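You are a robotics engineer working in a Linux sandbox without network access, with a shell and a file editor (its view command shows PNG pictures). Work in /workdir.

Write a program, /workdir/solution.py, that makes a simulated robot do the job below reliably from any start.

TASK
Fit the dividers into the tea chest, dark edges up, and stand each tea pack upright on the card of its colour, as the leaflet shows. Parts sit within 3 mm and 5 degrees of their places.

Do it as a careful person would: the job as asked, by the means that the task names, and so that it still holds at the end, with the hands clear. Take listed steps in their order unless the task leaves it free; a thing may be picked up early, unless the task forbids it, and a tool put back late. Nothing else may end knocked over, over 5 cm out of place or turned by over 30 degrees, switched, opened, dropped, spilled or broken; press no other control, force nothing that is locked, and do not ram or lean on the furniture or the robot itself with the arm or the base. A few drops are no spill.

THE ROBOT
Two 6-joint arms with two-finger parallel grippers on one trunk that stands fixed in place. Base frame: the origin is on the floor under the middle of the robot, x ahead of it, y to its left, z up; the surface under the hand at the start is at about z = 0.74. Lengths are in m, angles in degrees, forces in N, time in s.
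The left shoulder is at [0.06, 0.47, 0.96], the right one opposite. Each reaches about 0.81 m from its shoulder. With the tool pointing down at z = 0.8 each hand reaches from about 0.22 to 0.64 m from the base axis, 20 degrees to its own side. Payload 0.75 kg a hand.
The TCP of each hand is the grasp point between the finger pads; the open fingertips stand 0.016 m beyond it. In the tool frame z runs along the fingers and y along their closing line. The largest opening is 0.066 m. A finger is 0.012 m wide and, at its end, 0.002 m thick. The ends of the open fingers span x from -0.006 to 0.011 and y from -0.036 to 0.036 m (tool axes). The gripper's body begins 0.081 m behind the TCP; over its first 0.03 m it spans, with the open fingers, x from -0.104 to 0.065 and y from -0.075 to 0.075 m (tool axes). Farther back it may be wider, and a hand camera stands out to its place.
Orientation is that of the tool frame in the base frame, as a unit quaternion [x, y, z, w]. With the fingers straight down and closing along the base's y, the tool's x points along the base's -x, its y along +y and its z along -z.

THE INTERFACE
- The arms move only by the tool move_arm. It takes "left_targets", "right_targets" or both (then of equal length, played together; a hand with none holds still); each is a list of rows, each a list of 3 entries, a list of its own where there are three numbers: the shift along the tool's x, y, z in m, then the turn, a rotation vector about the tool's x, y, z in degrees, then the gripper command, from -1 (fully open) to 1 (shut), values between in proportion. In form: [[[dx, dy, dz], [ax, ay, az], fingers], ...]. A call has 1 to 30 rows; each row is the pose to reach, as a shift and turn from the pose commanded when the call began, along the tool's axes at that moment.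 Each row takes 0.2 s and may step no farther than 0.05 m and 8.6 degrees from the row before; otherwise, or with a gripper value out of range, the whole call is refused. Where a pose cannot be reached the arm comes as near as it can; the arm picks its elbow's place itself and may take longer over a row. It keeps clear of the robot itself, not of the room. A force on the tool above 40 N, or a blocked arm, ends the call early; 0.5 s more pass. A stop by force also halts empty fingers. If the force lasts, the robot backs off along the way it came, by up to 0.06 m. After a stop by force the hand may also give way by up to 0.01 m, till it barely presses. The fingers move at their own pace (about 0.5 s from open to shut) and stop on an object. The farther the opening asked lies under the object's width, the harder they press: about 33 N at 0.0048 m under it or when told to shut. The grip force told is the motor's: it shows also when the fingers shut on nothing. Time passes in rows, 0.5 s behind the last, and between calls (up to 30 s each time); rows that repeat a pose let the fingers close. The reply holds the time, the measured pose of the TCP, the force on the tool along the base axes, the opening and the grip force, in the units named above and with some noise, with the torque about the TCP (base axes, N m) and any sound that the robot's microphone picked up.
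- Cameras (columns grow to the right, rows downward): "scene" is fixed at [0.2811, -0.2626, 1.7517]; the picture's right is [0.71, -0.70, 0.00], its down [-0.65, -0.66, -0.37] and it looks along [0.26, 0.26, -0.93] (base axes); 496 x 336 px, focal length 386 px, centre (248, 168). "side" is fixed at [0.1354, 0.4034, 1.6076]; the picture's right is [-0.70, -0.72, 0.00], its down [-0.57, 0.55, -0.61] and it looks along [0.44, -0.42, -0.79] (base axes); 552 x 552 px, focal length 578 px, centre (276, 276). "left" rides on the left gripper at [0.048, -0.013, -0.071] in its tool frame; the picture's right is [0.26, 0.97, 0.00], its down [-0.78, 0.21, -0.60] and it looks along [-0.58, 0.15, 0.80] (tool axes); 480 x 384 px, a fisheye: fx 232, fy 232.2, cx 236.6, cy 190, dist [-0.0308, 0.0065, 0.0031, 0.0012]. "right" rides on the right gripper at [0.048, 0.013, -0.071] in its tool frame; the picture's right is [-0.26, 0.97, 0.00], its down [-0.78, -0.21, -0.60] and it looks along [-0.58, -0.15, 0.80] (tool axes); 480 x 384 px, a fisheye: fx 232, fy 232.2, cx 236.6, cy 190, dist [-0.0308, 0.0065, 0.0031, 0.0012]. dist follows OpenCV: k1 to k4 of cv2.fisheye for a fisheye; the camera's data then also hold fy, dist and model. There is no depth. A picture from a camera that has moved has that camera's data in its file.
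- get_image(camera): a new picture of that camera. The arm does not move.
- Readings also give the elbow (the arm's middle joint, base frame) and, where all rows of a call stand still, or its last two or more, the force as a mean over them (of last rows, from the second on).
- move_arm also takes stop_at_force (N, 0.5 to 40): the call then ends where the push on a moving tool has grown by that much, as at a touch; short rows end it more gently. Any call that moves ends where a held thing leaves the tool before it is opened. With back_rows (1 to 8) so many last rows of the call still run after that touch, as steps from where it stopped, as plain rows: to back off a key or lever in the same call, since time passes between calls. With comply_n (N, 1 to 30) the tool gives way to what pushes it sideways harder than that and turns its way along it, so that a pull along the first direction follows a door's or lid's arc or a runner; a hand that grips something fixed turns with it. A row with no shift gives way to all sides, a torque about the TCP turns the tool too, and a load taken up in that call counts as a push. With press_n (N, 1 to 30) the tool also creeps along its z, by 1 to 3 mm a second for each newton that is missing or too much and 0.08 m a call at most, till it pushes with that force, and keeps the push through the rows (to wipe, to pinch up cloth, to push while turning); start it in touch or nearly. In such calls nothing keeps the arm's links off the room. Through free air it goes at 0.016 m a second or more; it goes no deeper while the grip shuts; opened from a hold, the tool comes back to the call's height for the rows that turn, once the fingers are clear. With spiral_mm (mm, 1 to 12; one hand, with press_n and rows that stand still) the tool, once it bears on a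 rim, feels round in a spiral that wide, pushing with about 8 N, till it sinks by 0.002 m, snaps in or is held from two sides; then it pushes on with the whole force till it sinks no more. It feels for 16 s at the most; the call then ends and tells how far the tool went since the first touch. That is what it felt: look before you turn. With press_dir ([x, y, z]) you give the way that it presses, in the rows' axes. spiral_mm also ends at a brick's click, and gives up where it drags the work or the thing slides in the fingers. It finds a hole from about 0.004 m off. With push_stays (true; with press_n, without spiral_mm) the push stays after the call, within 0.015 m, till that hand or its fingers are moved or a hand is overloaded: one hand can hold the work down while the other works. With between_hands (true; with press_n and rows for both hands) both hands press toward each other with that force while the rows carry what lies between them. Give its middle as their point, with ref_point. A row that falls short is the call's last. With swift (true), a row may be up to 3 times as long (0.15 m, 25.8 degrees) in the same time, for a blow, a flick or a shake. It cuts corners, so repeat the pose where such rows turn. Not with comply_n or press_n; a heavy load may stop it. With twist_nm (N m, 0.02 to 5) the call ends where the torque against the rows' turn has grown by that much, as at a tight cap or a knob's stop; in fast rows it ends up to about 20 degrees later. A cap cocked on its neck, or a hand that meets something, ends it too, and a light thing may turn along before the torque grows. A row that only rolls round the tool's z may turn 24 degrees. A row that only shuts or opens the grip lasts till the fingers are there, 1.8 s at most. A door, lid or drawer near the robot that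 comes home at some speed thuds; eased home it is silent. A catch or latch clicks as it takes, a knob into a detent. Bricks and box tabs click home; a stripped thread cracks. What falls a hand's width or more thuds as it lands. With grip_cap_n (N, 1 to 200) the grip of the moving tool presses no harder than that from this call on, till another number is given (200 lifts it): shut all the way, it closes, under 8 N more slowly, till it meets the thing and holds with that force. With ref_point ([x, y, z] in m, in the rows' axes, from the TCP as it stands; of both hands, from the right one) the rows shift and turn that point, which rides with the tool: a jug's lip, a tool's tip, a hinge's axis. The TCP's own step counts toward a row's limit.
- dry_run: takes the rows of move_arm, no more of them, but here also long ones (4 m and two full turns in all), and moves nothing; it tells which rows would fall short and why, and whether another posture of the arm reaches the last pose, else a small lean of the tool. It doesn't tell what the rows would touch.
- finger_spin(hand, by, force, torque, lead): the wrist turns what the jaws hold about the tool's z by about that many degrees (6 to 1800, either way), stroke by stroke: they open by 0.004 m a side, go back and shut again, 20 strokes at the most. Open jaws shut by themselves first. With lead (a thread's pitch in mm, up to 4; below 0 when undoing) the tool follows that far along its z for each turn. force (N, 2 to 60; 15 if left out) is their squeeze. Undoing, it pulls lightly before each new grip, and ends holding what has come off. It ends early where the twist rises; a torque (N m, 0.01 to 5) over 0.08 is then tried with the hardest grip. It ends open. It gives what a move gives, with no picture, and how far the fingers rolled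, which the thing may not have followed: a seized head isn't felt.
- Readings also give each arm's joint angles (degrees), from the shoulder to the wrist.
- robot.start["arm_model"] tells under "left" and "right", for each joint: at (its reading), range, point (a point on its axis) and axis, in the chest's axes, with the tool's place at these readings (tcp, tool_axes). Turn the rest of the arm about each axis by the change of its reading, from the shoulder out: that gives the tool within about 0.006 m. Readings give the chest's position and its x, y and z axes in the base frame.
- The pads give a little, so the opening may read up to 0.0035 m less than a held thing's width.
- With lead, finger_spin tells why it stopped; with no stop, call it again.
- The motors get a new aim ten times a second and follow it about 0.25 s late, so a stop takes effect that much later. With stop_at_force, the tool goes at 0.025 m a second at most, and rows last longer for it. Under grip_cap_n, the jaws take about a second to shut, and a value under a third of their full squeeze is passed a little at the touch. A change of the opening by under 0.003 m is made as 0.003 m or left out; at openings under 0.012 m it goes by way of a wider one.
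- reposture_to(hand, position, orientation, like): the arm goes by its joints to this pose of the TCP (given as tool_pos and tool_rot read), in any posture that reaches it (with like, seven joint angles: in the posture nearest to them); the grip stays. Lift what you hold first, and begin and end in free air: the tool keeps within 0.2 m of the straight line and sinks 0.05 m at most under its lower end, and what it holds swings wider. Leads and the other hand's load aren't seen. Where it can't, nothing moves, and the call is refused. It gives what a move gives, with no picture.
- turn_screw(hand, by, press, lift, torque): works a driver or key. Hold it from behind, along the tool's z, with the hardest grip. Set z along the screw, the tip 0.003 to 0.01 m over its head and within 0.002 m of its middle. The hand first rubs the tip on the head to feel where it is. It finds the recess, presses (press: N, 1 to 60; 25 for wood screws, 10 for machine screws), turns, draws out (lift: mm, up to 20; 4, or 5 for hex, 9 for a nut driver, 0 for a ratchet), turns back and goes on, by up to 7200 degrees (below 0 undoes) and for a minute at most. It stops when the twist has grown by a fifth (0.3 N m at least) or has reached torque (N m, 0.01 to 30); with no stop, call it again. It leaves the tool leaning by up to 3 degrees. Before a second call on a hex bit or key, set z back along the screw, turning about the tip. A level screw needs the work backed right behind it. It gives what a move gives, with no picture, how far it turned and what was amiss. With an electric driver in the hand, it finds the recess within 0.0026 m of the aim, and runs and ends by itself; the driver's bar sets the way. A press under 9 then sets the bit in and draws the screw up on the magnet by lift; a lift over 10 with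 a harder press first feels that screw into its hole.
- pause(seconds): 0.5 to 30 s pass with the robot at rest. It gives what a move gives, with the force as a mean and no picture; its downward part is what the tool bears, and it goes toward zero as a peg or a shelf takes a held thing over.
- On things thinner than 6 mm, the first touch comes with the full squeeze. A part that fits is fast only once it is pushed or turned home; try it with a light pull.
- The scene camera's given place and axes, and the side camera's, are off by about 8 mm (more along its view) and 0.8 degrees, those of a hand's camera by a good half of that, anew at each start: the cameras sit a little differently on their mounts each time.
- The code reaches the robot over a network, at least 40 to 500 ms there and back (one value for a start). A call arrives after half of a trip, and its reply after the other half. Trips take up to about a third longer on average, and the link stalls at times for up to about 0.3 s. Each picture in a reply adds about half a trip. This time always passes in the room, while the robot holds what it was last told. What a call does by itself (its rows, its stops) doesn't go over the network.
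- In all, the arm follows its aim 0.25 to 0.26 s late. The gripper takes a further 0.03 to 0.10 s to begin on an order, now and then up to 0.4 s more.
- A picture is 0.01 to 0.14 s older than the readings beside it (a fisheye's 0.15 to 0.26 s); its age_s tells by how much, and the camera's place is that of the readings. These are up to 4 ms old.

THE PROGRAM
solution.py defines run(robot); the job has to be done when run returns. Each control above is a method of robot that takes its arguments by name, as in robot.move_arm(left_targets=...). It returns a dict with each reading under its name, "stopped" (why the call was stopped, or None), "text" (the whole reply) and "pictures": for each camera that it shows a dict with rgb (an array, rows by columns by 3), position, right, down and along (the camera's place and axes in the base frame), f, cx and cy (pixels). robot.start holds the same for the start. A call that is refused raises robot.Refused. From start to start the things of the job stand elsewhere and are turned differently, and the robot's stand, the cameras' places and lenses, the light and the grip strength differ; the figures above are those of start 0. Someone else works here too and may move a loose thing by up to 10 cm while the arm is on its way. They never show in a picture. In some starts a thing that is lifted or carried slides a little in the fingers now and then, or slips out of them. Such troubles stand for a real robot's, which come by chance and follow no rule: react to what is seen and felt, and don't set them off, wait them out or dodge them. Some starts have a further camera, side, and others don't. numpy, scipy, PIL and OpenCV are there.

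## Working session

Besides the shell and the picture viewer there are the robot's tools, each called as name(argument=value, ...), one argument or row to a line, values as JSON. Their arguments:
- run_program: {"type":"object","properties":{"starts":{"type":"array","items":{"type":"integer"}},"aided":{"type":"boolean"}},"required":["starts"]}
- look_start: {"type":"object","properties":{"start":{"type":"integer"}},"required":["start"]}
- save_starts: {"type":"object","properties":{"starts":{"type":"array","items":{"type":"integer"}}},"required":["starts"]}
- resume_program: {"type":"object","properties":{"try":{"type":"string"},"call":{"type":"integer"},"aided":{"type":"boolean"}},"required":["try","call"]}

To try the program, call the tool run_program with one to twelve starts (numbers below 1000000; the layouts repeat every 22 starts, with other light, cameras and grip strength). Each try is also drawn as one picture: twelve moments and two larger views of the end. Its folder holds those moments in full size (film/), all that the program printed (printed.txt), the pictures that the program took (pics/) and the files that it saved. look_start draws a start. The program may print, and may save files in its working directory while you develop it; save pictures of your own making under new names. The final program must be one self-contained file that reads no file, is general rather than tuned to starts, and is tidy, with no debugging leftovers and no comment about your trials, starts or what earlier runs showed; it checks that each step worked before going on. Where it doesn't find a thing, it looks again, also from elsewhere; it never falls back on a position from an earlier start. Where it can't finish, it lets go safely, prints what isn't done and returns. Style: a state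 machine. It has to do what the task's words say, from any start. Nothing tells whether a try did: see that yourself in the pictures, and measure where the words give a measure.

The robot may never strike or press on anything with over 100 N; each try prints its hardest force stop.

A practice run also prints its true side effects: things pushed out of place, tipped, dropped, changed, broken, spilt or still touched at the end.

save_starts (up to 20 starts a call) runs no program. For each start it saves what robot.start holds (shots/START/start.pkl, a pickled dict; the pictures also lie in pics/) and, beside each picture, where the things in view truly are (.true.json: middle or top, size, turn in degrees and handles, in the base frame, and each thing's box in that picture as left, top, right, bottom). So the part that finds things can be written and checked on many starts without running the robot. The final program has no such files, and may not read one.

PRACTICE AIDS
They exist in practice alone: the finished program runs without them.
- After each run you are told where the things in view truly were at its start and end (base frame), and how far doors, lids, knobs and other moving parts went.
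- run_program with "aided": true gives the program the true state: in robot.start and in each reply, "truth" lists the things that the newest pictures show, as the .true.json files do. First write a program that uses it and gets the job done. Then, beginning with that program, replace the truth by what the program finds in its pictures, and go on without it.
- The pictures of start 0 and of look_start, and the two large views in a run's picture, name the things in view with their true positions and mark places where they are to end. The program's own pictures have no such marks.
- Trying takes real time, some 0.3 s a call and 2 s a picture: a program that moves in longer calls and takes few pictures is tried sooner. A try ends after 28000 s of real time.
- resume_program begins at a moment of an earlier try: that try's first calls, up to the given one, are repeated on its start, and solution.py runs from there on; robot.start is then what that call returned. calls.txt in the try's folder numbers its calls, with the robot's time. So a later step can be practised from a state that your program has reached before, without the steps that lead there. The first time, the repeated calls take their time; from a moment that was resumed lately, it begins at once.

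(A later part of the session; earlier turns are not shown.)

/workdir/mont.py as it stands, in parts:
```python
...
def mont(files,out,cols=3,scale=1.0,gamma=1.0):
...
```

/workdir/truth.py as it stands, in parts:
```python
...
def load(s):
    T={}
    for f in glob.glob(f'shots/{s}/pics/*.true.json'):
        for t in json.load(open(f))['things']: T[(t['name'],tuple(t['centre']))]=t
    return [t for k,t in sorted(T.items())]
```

View /workdir/v/a.png

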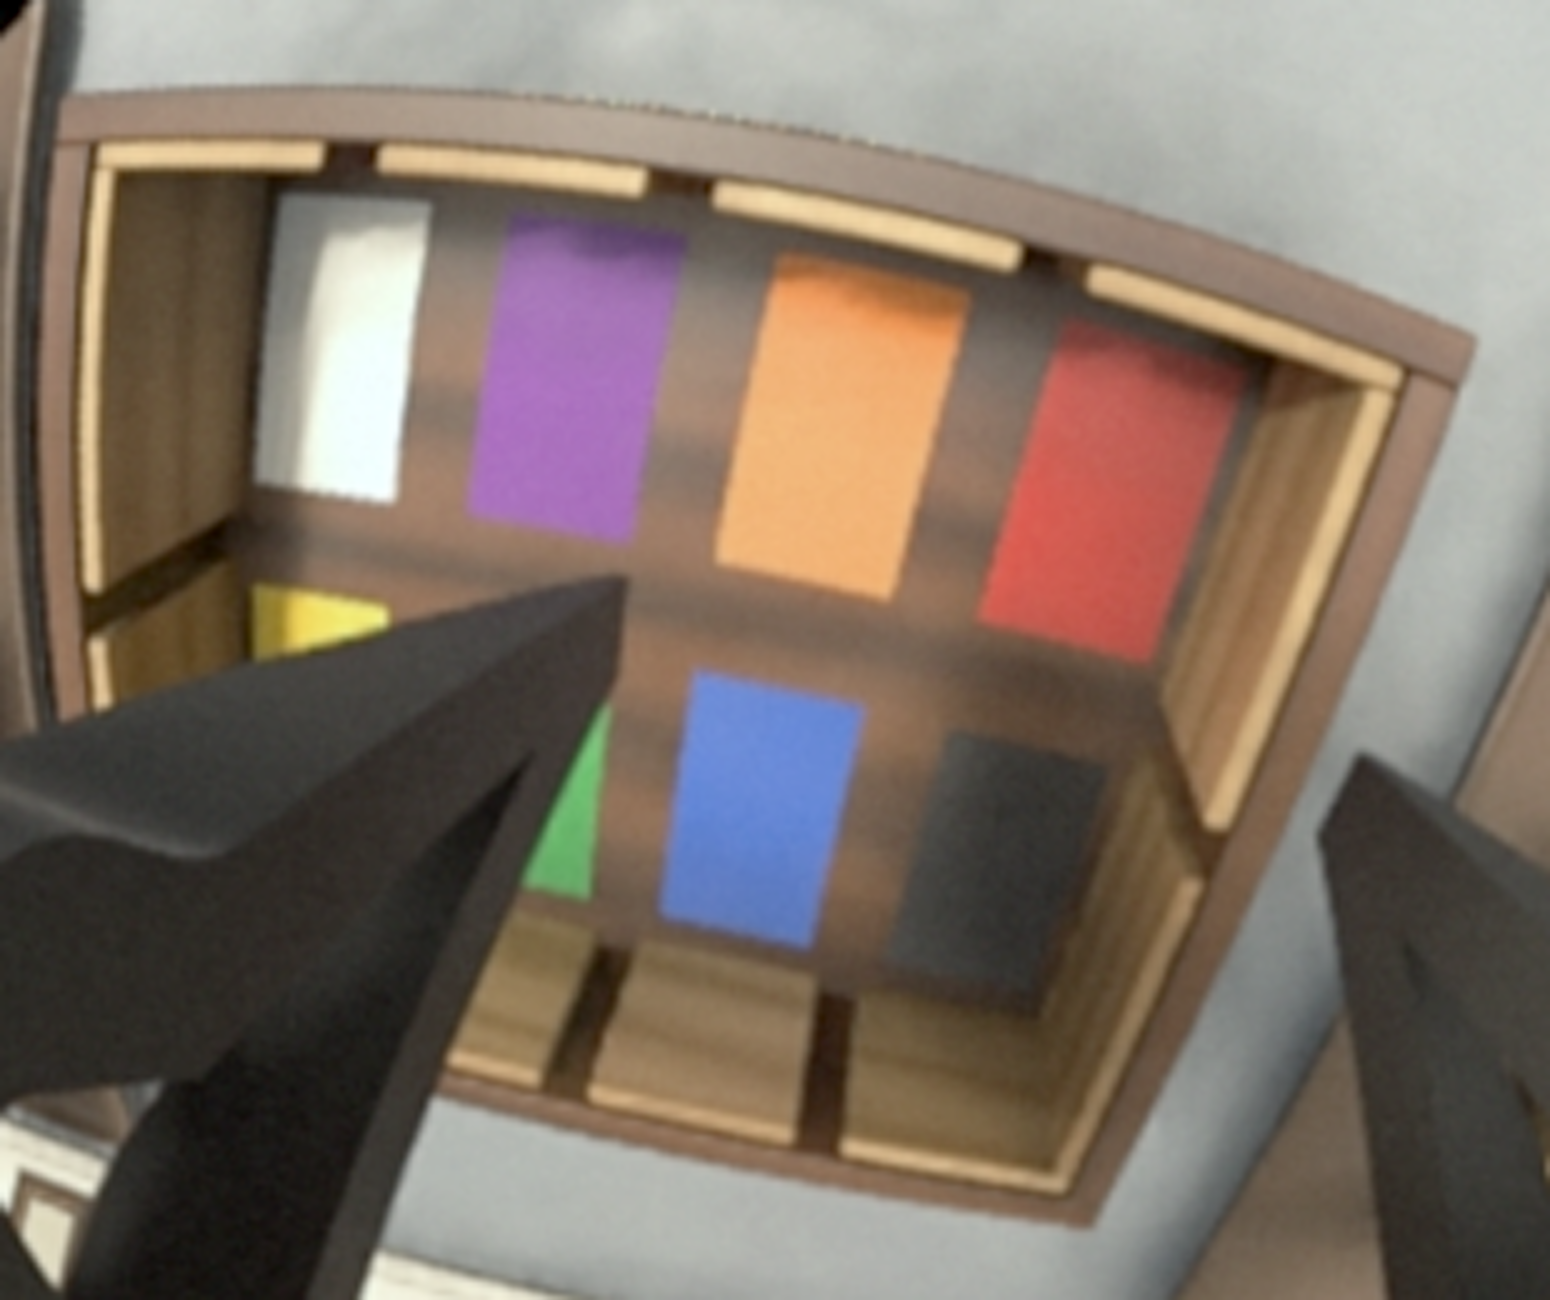

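```bash
cd /workdir; cat > vis.py <<'E'
import numpy as np, cv2, pickle, json
from scipy.spatial.transform import Rotation as Rot
from scipy.ndimage import map_coordinates
def pose(R=np.eye(3),p=(0,0,0)):
    T=np.eye(4); T[:3,:3]=R; T[:3,3]=p; return T
def inv(T): return pose(T[:3,:3].T,-T[:3,:3].T@T[:3,3])
def rot(ax,a): return Rot.from_euler(ax,a,degrees=True).as_matrix()
def app(T,P): return np.asarray(P)@T[:3,:3].T+T[:3,3]
def expm(x): return pose(Rot.from_rotvec(x[3:6]).as_matrix(),x[:3])
def logm(T): return np.r_[T[:3,3],Rot.from_matrix(T[:3,:3]).as_rotvec()]
def fmt(T):
    x=logm(T); return f"{(x[:3]*1000).round(1)} {np.degrees(x[3:]).round(2)}"
class Cam:
    def __init__(s,d):
        s.rgb=d['rgb']; s.f=np.array([d['f'],d.get('fy',d['f'])]); s.c=np.array([d['cx'],d['cy']]); s.k=d.get('dist')
        U,_,V=np.linalg.svd(np.array([d['right'],d['down'],d['along']],float).T)
        s.T=pose(U@V,d['position']); s.h,s.w=s.rgb.shape[:2]
    def proj(s,P):
        P=np.atleast_2d(P)
        if s.k is None: return P[:,:2]/P[:,2:]*s.f+s.c
        r=np.hypot(P[:,0],P[:,1])+1e-12; t=np.arctan2(r,P[:,2]); q=t*t; k=s.k
        return P[:,:2]*(t*(1+q*(k[0]+q*(k[1]+q*(k[2]+q*k[3]))))/r)[:,None]*s.f+s.c
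    def ray(s,uv):
        m=(np.atleast_2d(uv)-s.c)/s.f
        if s.k is None:
            d=np.c_[m,np.ones(len(m))]; return d/np.linalg.norm(d,axis=1)[:,None]
        r=np.hypot(*m.T)+1e-12; t=r.copy(); k=s.k
        for _ in range(8):
            q=t*t; t=r/(1+q*(k[0]+q*(k[1]+q*(k[2]+q*k[3]))))
        return np.c_[m*(np.sin(t)/r)[:,None],np.cos(t)]
def loadpic(path):
    d=json.load(open(path[:-4]+'.json')); d['rgb']=cv2.imread(path)[:,:,::-1].copy(); return Cam(d)
def hidden(o,P,boxes,eps=3e-4):
    d=P-o; L=np.linalg.norm(d,axis=1); d=d/L[:,None]; d[np.abs(d)<1e-9]=1e-9
    lo=(boxes[:,None,0]+eps*0.3-o)/d; hi=(boxes[:,None,1]-eps*0.3-o)/d
    t0=np.minimum(lo,hi).max(2); t1=np.maximum(lo,hi).min(2)
    return ((t0<t1)&(t0<L-eps)&(t1>0)).any(0)
def draw(cam,T,segs,scale=3,col=(0,255,0),im=None,gamma=0.7):
    if im is None: im=cv2.resize((255*(cam.rgb[:,:,::-1]/255.)**gamma).astype(np.uint8),None,fx=scale,fy=scale,interpolation=cv2.INTER_CUBIC)
    for a,b in segs:
        uv=(cam.proj(app(T,np.linspace(a,b,20)))+0.5)*scale-0.5
        cv2.polylines(im,[np.round(uv*16).astype(np.int32)],False,col,1,cv2.LINE_AA,4)
    return im
def ortho(cam,T,z,xr,yr,res=0.0002):
    xs=np.arange(xr[1],xr[0],-res); ys=np.arange(yr[1],yr[0],-res)
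    X,Y=np.meshgrid(xs,ys,indexing='ij'); P=np.c_[X.ravel(),Y.ravel(),np.full(X.size,z)]
    uv=cam.proj(app(T,P)).reshape(*X.shape,2).astype(np.float32)
    return cv2.remap(cam.rgb,uv[...,0],uv[...,1],cv2.INTER_CUBIC)
E
cat > fitchest.py <<'E'
from vis import *
from scipy.optimize import least_squares
names='t tl hl sw p hf cw cl cx cp'.split()
par0=np.array([8,4,56,9,47,6,30,56,38,47.])/1000
def model(par,full=False):
    t,tl,hl,sw,p,hf,cw,cl,cx,cp=par; X,Y,H=0.086,0.104,0.06
    S=[]  # a,b,bright side vector
    def rect(x0,x1,y0,y1,z,sg,which='0123'):
        e=[((x0,y0),(x0,y1),(1,0)),((x1,y0),(x1,y1),(-1,0)),((x0,y0),(x1,y0),(0,1)),((x0,y1),(x1,y1),(0,-1))]
        for i in which:
            a,b,n=e[int(i)]; S.append([(*a,z),(*b,z),(n[0]*sg,n[1]*sg,0)])
    rect(-X,X,-Y,Y,H,-1)
    rect(-X,X,-Y,Y,0,-1)
    xi,yi=X-t,Y-t
    B=[[(-X,-Y,0),(-xi,Y,H)],[(xi,-Y,0),(X,Y,H)],[(-X,-Y,0),(X,-yi,H)],[(-X,yi,0),(X,Y,H)],[(-X,-Y,0),(X,Y,hf)]]
    ys=[-yi+tl,-p-sw/2,-p+sw/2,-sw/2,sw/2,p-sw/2,p+sw/2,yi-tl]
    for sg in(-1,1):
        x0,x1=sorted([sg*xi,sg*(xi-tl)])
        for i in range(0,8,2):
            B.append([(x0,ys[i],0),(x1,ys[i+1],hl)]); rect(x0,x1,ys[i],ys[i+1],hl,1,'01'+('2' if i else '')+('3' if i<6 else ''))
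        y0,y1=sorted([sg*yi,sg*(yi-tl)])
        B.append([(-xi,y0,0),(-sw/2,y1,hl)]); rect(-xi+tl,-sw/2,y0,y1,hl,1,'123')
        B.append([(sw/2,y0,0),(xi,y1,hl)]); rect(sw/2,xi-tl,y0,y1,hl,1,'023')
        for yy in(-p,0,p):
            for s2 in(-1,1): S.append([(sg*(xi-tl),yy+s2*sw/2,hf),(sg*(xi-tl),yy+s2*sw/2,hl),(0,s2,0)])
        for s2 in(-1,1): S.append([(s2*sw/2,sg*(yi-tl),hf),(s2*sw/2,sg*(yi-tl),hl),(s2,0,0)])
    for sx in(-1,1):
        for k in(-1.5,-.5,.5,1.5):
            if sx==1 and k==1.5: continue
            rect(sx*cx-cl/2,sx*cx+cl/2,k*cp-cw/2,k*cp+cw/2,hf,1)
    return np.array(S,float),np.array(B,float)
def samples(S0):
    I=[];U=[]
    for i,(a,b,_) in enumerate(S0):
        n=max(1,int(np.linalg.norm(b-a)/0.004)); I+=[i]*n; U+=list((np.arange(n)+.5)/n)
    return np.array(I),np.array(U)
def pts(S,I,U): return S[I,0]+(S[I,1]-S[I,0])*U[:,None]
def match(cam,T,S,B,I,U,rng):
    P=pts(S,I,U); o=inv(T)[:3,3]
    ok=~hidden(o,P,B)
    D=S[I,1]-S[I,0]; D/=np.linalg.norm(D,axis=1)[:,None]
    uv=cam.proj(app(T,P)); tg=cam.proj(app(T,P+D*1e-4))-uv; tg/=np.linalg.norm(tg,axis=1)[:,None]
    n=np.c_[-tg[:,1],tg[:,0]]; side=np.sum((cam.proj(app(T,P+S[I,2]*1e-4))-uv)*n,1); n*=np.sign(side)[:,None]
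    ok&=(np.linalg.norm(uv-cam.c,axis=1)<232)&(uv[:,1]>6)&(uv[:,1]<378)&(uv[:,0]>6)&(uv[:,0]<474)
    ss=np.arange(-rng-1,rng+1.01,0.25)
    g=cv2.GaussianBlur(cam.rgb.max(2).astype(np.float32),(0,0),0.6)
    prof=sum(map_coordinates(g,[(uv[:,1:]+k*tg[:,1:])+n[:,1:]*ss,(uv[:,:1]+k*tg[:,:1])+n[:,:1]*ss],order=1) for k in(-1,0,1))/3
    gr=(prof[:,8:]-prof[:,:-8])/2; s2=ss[4:-4]
    j=gr.argmax(1); ok&=(j>0)&(j<len(s2)-1); j=np.clip(j,1,len(s2)-2); a=np.arange(len(j))
    y0,y1,y2=gr[a,j-1],gr[a,j],gr[a,j+1]; off=s2[j]+0.125*(y0-y2)/np.minimum(y0-2*y1+y2,-1e-6)
    ok&=y1>5
    return ok,uv+n*off[:,None],n
def cards_init(cam):
    hsv=cv2.cvtColor(cam.rgb,cv2.COLOR_RGB2HSV)
def fit(cams,Ts,par,free=True,rngs=(8,6,4,3,2,2,1.5)):
    S,B=model(par); I,U=samples(S); bias=np.zeros(len(cams))
    for rng in rngs:
        S,B=model(par); M=[match(c,T,S,B,I,U,rng) for c,T in zip(cams,Ts)]
        fr=free and rng<=4
        def res(x):
            P=pts(model(par+x[-len(par):]*(1 if fr else 0))[0],I,U); out=[]
            for k,(c,T,(ok,q,n)) in enumerate(zip(cams,Ts,M)):
                out.append(np.sum((c.proj(app(T@expm(x[7*k:7*k+6]),P[ok]))-q[ok])*n[ok],1)-x[7*k+6]*1000)
            return np.concatenate(out+[x[-len(par):]*100,x[6:7*len(cams):7]*3000])
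        r=least_squares(res,np.zeros(7*len(cams)+len(par)),loss='cauchy',f_scale=max(0.3,rng/6),x_scale=1e-3,max_nfev=12)
        Ts=[T@expm(r.x[7*k:7*k+6]) for k,T in enumerate(Ts)]
        if fr: par=par+r.x[-len(par):]
        print(rng,np.median(np.abs(r.fun)).round(3),len(r.fun),dict(zip(names,(par*1000).round(2).tolist())),(r.x[6:7*len(cams):7]*1000).round(2))
    return Ts,par
if __name__=='__main__':
    Pd='runs/004_start1/pics/'
    corners={'003_left':[(105,14),(315,57),(260,190),None],'010_left':[(52,39),(335,87),(258,265),None]}
    W=pose(rot('z',-2),(0.503,0.006,0.74))
    fs=['003_left','006_left','008_left','010_left','013_left','015_left','017_left','058_right']
    cams=[loadpic(Pd+f+'.png') for f in fs]; Ts=[inv(c.T)@W for c in cams]
    from mont import mont
    S,B=model(par0)
    mont([draw(c,T,S[:,:2],1) for c,T in zip(cams,Ts)],'v/m0.png',3)
    for k in range(len(cams)):
        Ts[k]=fit([cams[k]],[Ts[k]],par0,False,(16,12,10,8,6,4))[0][0]
    Ts,par=fit(cams,Ts,par0,True,(4,3,3,2,2,1.5))
    S,B=model(par)
    mont([draw(c,T,S[:,:2],1) for c,T in zip(cams,Ts)],'v/m1.png',3)
    for f,c,T in zip(fs,cams,Ts): print(f,fmt(inv(W)@c.T@T))
    pickle.dump((fs,Ts,par),open('chestfit.pkl','wb'))
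E
python3 fitchest.py | tail -14
```

```text
4 0.217 4875 {'t': 9.03, 'tl': 2.65, 'hl': 57.35, 'sw': 10.27, 'p': 47.8, 'hf': 11.18, 'cw': 30.68, 'cl': 54.49, 'cx': 38.76, 'cp': 47.72} [0.53 0.57 0.63 0.58 0.59 0.58 0.62 0.64]
3 0.206 5091 {'t': 9.03, 'tl': 2.67, 'hl': 57.46, 'sw': 10.25, 'p': 47.82, 'hf': 11.4, 'cw': 30.9, 'cl': 54.55, 'cx': 38.77, 'cp': 47.81} [0.48 0.57 0.6  0.57 0.58 0.61 0.61 0.66]
3 0.205 5057 {'t': 9.0, 'tl': 2.71, 'hl': 57.45, 'sw': 10.23, 'p': 47.83, 'hf': 11.41, 'cw': 30.92, 'cl': 54.58, 'cx': 38.77, 'cp': 47.81} [0.49 0.55 0.59 0.56 0.57 0.6  0.6  0.65]
2 0.195 5000 {'t': 8.98, 'tl': 2.71, 'hl': 57.38, 'sw': 10.23, 'p': 47.85, 'hf': 11.3, 'cw': 30.99, 'cl': 54.69, 'cx': 38.79, 'cp': 47.82} [0.48 0.56 0.59 0.56 0.57 0.58 0.59 0.64]
2 0.195 4960 {'t': 8.97, 'tl': 2.73, 'hl': 57.38, 'sw': 10.22, 'p': 47.85, 'hf': 11.31, 'cw': 30.99, 'cl': 54.69, 'cx': 38.78, 'cp': 47.82} [0.49 0.55 0.59 0.56 0.56 0.58 0.59 0.64]
1.5 0.19 4909 {'t': 8.99, 'tl': 2.74, 'hl': 57.42, 'sw': 10.22, 'p': 47.84, 'hf': 11.35, 'cw': 31.0, 'cl': 54.71, 'cx': 38.77, 'cp': 47.82} [0.49 0.55 0.59 0.56 0.56 0.58 0.58 0.63]
003_left [-9.9 10.9 -5.2] [0.24 3.41 0.77]
006_left [4.8 2.9 5.4] [-1.11  2.15  1.42]
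008_left [ 0.2  7.8 -1.7] [-0.32  2.85  1.48]
010_left [-9.5 11.6 -9.1] [0.56 4.34 0.89]
013_left [-0.7 10.2 -5.7] [0.44 2.74 2.39]
015_left [ 0.4 10.3 -5.2] [0.49 2.78 2.45]
017_left [-1.   9.6 -5.3] [0.45 2.77 2.24]
058_right [ 1.   8.7 15.7] [ 1.89  0.05 -0.46]
```

View /workdir/v/m1.png

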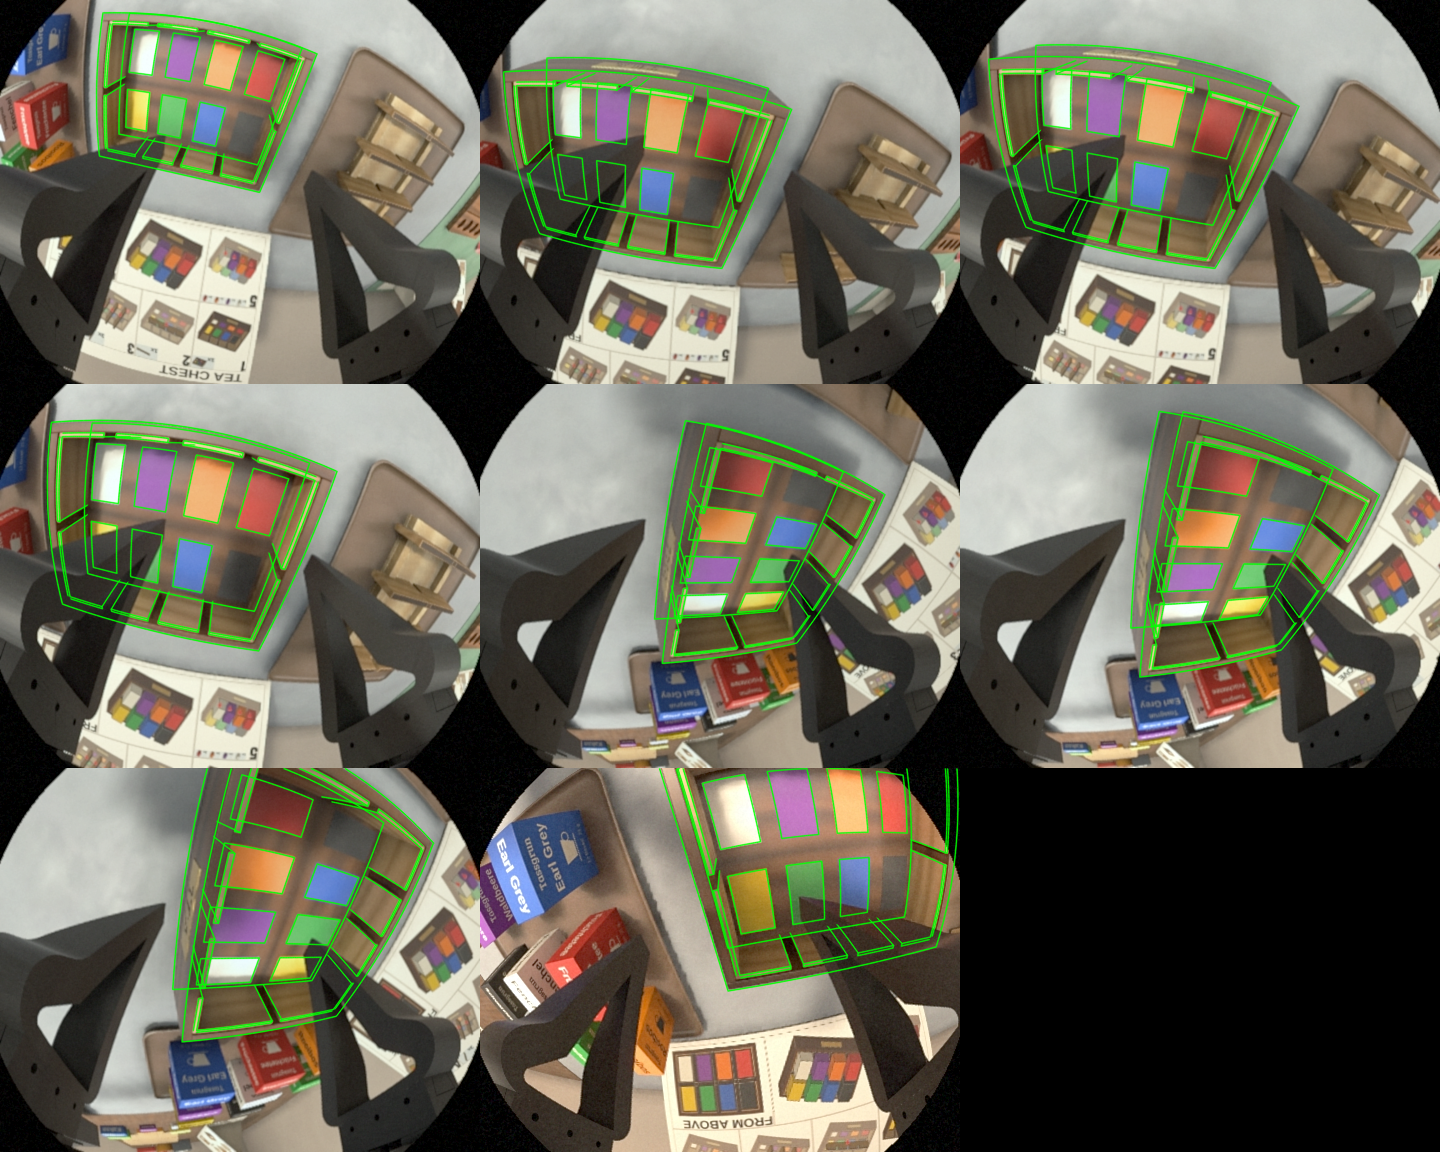

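```bash
cd /workdir; cat > base_dev.py <<'E'
import numpy as np, pickle, time
from scipy.spatial.transform import Rotation as Rot
DOWN=np.array([[-1,0,0],[0,1,0],[0,0,-1.]])
def Rz(a): return Rot.from_euler('z',a,degrees=True).as_matrix()
def Rx(a): return Rot.from_euler('x',a,degrees=True).as_matrix()
def Ry(a): return Rot.from_euler('y',a,degrees=True).as_matrix()
def ori(yaw,tilt): return Rz(yaw)@Ry(-tilt)@DOWN
LOG=[]
class Arm:
    def __init__(s,robot,side):
        s.r=robot; s.side=side; st=robot.start
        s.p=np.array(st[side+'_tool_pos']); s.R=Rot.from_quat(st[side+'_tool_rot']).as_matrix(); s.g=-1
        s.sh=np.array([0.06,0.47 if side=='left' else -0.47,0.96])
    def path(s,poses,tag='',**kw):
        rows=[[list(s.R.T@(np.array(p)-s.p)),list(Rot.from_matrix(s.R.T@R).as_rotvec(degrees=True)),s.g] for p,R in poses]
        rep=s.r.move_arm(**{s.side+'_targets':rows},**kw)
        s.p=np.array(poses[-1][0],float); s.R=poses[-1][1]; s.rep=rep
        LOG.append(dict(kind='move',side=s.side,p=s.p,R=s.R,rep=rep,tag=tag))
        pm=np.array(rep[s.side+'_tool_pos']); Rm=Rot.from_quat(rep[s.side+'_tool_rot']).as_matrix(); s.pm=pm; s.Rm=Rm
        print(tag,s.side[0],'t',rep['time'],'cmd',(s.p*1000).round(1),'reach %.3f'%np.linalg.norm(s.p-0.2*s.R[:,2]-s.sh),'err',((pm-s.p)*1000).round(1),Rot.from_matrix(Rm@s.R.T).as_rotvec(degrees=True).round(2),rep[s.side+'_ft_force'],rep[s.side+'_width'],rep['stopped'])
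        return rep
    def go(s,p,R=None,g=None,hold=2,step=0.035,tag='',**kw):
        R=s.R if R is None else R
        if g is not None: s.g=g
        d=np.array(p)-s.p; rv=Rot.from_matrix(s.R.T@R).as_rotvec()
        n=int(max(1,np.ceil(np.linalg.norm(d)/step),np.ceil(np.degrees(np.linalg.norm(rv))/8)))
        poses=[(s.p+d*k/n,s.R@Rot.from_rotvec(rv*k/n).as_matrix()) for k in range(1,n+1)]
        return s.path(poses+[poses[-1]]*hold,tag,**kw)
    def look(s,tag='',cam=None):
        rep=s.r.get_image(camera=cam or s.side); LOG.append(dict(kind='img',side=s.side,p=s.p,R=s.R,rep=rep,tag=tag)); return rep
E
cat base_dev.py > solution.py; cat >> solution.py <<'E'
def run(robot):
    try: main(robot)
    finally: pickle.dump(LOG,open('log.pkl','wb'))
def main(robot):
    np.set_printoptions(suppress=True)
    T={t['name']:t for t in robot.start['truth']}
    c=np.array(T['tea chest']['centre']); ya=T['tea chest']['yaw']+90
    L=Arm(robot,'left'); Rr=Arm(robot,'right')
    Rr.go([0.33,-0.45,1.0],DOWN)
    print(robot.dry_run(left_targets=[[[-0.3,-0.1,0.1],[0,0,0],-1]])['text'])
    g=np.array([c[0],c[1],0.795])+Rz(ya)@[-0.08,0.024,0]
    L.go(g+[0,0,0.07],ori(ya-90,20)); L.look('wall0')
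    L.go(g+[0,0,0.005],step=0.015); L.look('wall1')
    print(L.go(L.p,g=1,grip_cap_n=20)['text']); L.look('wall2')
    L.go(L.p+[-0.05,0,0],step=0.01); L.look('wall3')
    L.go(L.p+[-0.11,0,0],step=0.01); L.look('wall4')
    L.go(L.p,g=-0.3); L.go(L.p+[0,0,0.08],g=-1); rep=L.look('scene','scene')
    T={t['name']:t for t in rep['truth']}; print(T.get('tea chest'))
    c=np.array(T['tea chest']['centre']); ya=T['tea chest']['yaw']+90
    L.go([0.33,0.4,1.0],DOWN)
    p0=np.array([min(c[0],0.40),c[1]-0.03,0.87])
    Rr.go(p0+[0,0,0.05],ori(ya,25)); Rr.look('s')
    Rr.go(p0,tag='p0'); Rr.look('p0')
    for ax in range(3):
        for k in [2,4,6,8,10,12,10,8,6,4,2,0]:
            Rr.go(p0+np.eye(3)[ax]*k*0.001,tag=f'step{ax}_{k}',hold=1); Rr.look(f'step{ax}_{k}')
    for k in [0,1,2,3,2,1,0,-1,0,0,0]:
        Rr.go(p0,ori(ya+k,25),tag=f'yaw{k}',hold=1); Rr.look(f'yaw{k}')
    for d in [(0,0,0),(1,0,0),(2,0,0),(2,1,0),(2,2,0),(0,0,0)]:
        Rr.go(p0+np.array(d)*0.001+[0,0,0.025],hold=0,tag='up')
        Rr.go(p0+np.array(d)*0.001,step=0.005,tag=f'down{d}'); Rr.look(f'down{d}')
    for d in [(0,0,0),(1,0,0),(2,0,0),(2,1,0),(2,2,0),(2,2,1),(2,2,2),(0,0,0)]:
        q=p0+np.array(d)*0.001
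        Rr.path([(q+np.array([1,-1,1.5])*0.001*a,Rr.R) for a in (8,-8,6,-6,4,-4,3,-3,2,-2,1,-1,0,0)],tag=f'dith{d}'); Rr.look(f'dith{d}')
    for k in range(3):
        rep=robot.pause(seconds=2); print(rep['right_tool_pos'],rep['right_tool_rot'])
E
```

```text
(no output)
```

run_program(
  starts=[1],
  aided=true,
)

```text
start 1: the program ran to its end; ended at 139 s after 151 calls; force stops 0; side effects: none; picture: runs/005_start1/film.png
truly, at the start (base frame, m): long divider middle [0.628, 0.297, 0.773], turned -92.0 degrees; short divider middle [0.448, 0.303, 0.773], turned -92.0 degrees; short divider middle [0.508, 0.301, 0.773], turned -92.0 degrees; short divider middle [0.568, 0.299, 0.773], turned -92.0 degrees; black tea pack middle [0.536, -0.372, 0.785], turned -91.0 degrees; blue tea pack middle [0.439, -0.205, 0.785], turned -95.0 degrees; green tea pack middle [0.64, -0.294, 0.785], turned -95.0 degrees; yellow tea pack middle [0.434, -0.369, 0.785], turned -92.0 degrees; red tea pack middle [0.541, -0.208, 0.785], turned -94.0 degrees; orange tea pack middle [0.643, -0.212, 0.785], turned -93.0 degrees; purple tea pack middle [0.437, -0.287, 0.785], turned -90.0 degrees; white tea pack middle [0.539, -0.29, 0.785], turned -89.0 degrees; tea chest middle [0.503, 0.006, 0.77], turned -92.0 degrees; divider holder middle [0.538, 0.3, 0.753], turned -92.0 degrees; divider tray middle [0.558, 0.299, 0.746], turned -92.0 degrees; tea tray middle [0.539, -0.29, 0.746], turned -92.0 degrees
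truly, at the end (base frame, m): long divider middle [0.628, 0.297, 0.773], turned -92.0 degrees; short divider middle [0.448, 0.303, 0.773], turned -92.0 degrees; short divider middle [0.508, 0.301, 0.773], turned -92.0 degrees; short divider middle [0.568, 0.299, 0.773], turned -92.0 degrees; black tea pack middle [0.536, -0.372, 0.785], turned -91.0 degrees; blue tea pack middle [0.439, -0.205, 0.785], turned -95.0 degrees; green tea pack middle [0.64, -0.294, 0.785], turned -95.0 degrees; yellow tea pack middle [0.434, -0.369, 0.785], turned -92.0 degrees; red tea pack middle [0.541, -0.208, 0.785], turned -94.0 degrees; orange tea pack middle [0.643, -0.212, 0.785], turned -93.0 degrees; purple tea pack middle [0.437, -0.287, 0.785], turned -90.0 degrees; white tea pack middle [0.539, -0.29, 0.785], turned -89.0 degrees; tea chest middle [0.364, 0.009, 0.77], turned -92.0 degrees; divider holder middle [0.538, 0.3, 0.753], turned -92.0 degrees; tea tray middle [0.539, -0.29, 0.746], turned -92.0 degrees; divider tray middle [0.558, 0.299, 0.746], turned -92.0 degrees
 -21. 870.] reach 0.511 err [0.2 2.  5.4] [ 0.51 -0.19  0.24] [0.4, 0.8, 0.8] 0.0661 None
up r t 87.6 cmd [365. -21. 895.] reach 0.516 err [ -2.1  -2.  -14.5] [-1.3   0.42 -0.05] [-0.7, 1.0, -1.2] 0.0661 None
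down(1, 0, 0) r t 89.8 cmd [365. -21. 870.] reach 0.511 err [-0.4  2.8  4.7] [ 0.37 -0.19  0.32] [0.1, -0.9, 1.1] 0.0661 None
up r t 90.8 cmd [366. -21. 895.] reach 0.517 err [ -3.  -2. -14.] [-1.3   0.42 -0.05] [-0.6, 0.2, -0.4] 0.0661 None
down(2, 0, 0) r t 93.0 cmd [366. -21. 870.] reach 0.512 err [-0.9  3.3  4.8] [ 0.46 -0.19  0.46] [-0.6, 1.0, -0.1] 0.0661 None
up r t 94.0 cmd [366. -20. 895.] reach 0.517 err [ -2.3  -2.2 -14. ] [-1.39  0.43 -0.19] [0.6, -0.5, -1.0] 0.0661 None
down(2, 1, 0) r t 96.2 cmd [366. -20. 870.] reach 0.512 err [-0.2  3.1  5.2] [ 0.34 -0.19  0.43] [-0.4, 0.0, 1.1] 0.0661 None
up r t 97.1 cmd [366. -19. 895.] reach 0.518 err [ -2.   -2.5 -13.9] [-1.39  0.43 -0.19] [0.1, 0.1, -2.6] 0.0661 None
down(2, 2, 0) r t 99.3 cmd [366. -19. 870.] reach 0.513 err [-0.4  2.3  5.2] [ 0.48 -0.19  0.35] [0.2, 0.2, 1.6] 0.0661 None
up r t 100.3 cmd [364. -21. 895.] reach 0.516 err [ -1.1  -2.8 -13.3] [-1.27  0.42 -0.16] [0.2, 0.6, -2.1] 0.0661 None
down(0, 0, 0) r t 102.5 cmd [364. -21. 870.] reach 0.511 err [0.4 1.3 5.1] [ 0.39 -0.19  0.21] [-0.3, 0.2, 1.6] 0.0661 None
dith(0, 0, 0) r t 106.1 cmd [364. -21. 870.] reach 0.511 err [ 0.   0.1 -2.8] [-0.25  0.05 -0.05] [0.2, 1.0, -0.5] 0.0661 None
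dith(1, 0, 0) r t 109.6 cmd [365. -21. 870.] reach 0.511 err [-0.9 -0.3 -3.3] [-0.25  0.05 -0.05] [-0.3, -0.8, -0.3] 0.0661 None
dith(2, 0, 0) r t 113.2 cmd [366. -21. 870.] reach 0.512 err [-0.6 -1.1 -3.7] [-0.5   0.05  0.01] [-1.0, -1.2, 0.0] 0.0661 None
dith(2, 1, 0) r t 116.8 cmd [366. -20. 870.] reach 0.512 err [-0.4 -1.6 -3.8] [-0.47  0.05 -0.1 ] [-1.2, -1.6, -0.9] 0.0661 None
dith(2, 2, 0) r t 120.3 cmd [366. -19. 870.] reach 0.513 err [-0.1 -1.2 -4.8] [-0.61  0.05 -0.01] [0.4, 0.7, 0.3] 0.0661 None
dith(2, 2, 1) r t 123.9 cmd [366. -19. 871.] reach 0.513 err [-1.1 -1.2 -4.6] [-0.61  0.05 -0.01] [-0.5, -0.4, -0.5] 0.0661 None
dith(2, 2, 2) r t 127.5 cmd [366. -19. 872.] reach 0.514 err [-0.5 -1.5 -5.3] [-0.58  0.19 -0.12] [0.3, -0.3, 0.2] 0.0661 None
dith(0, 0, 0) r t 131.0 cmd [364. -21. 870.] reach 0.511 err [-0.2 -0.2 -3.9] [-0.36  0.05 -0.08] [-0.3, 0.2, -0.2] 0.0661 None
[0.3638, -0.0212, 0.8661] [0.017, 0.976, -0.007, 0.216]
[0.3638, -0.0212, 0.8661] [0.017, 0.976, -0.007, 0.216]
[0.3638, -0.0212, 0.8661] [0.017, 0.976, -0.007, 0.216]
```

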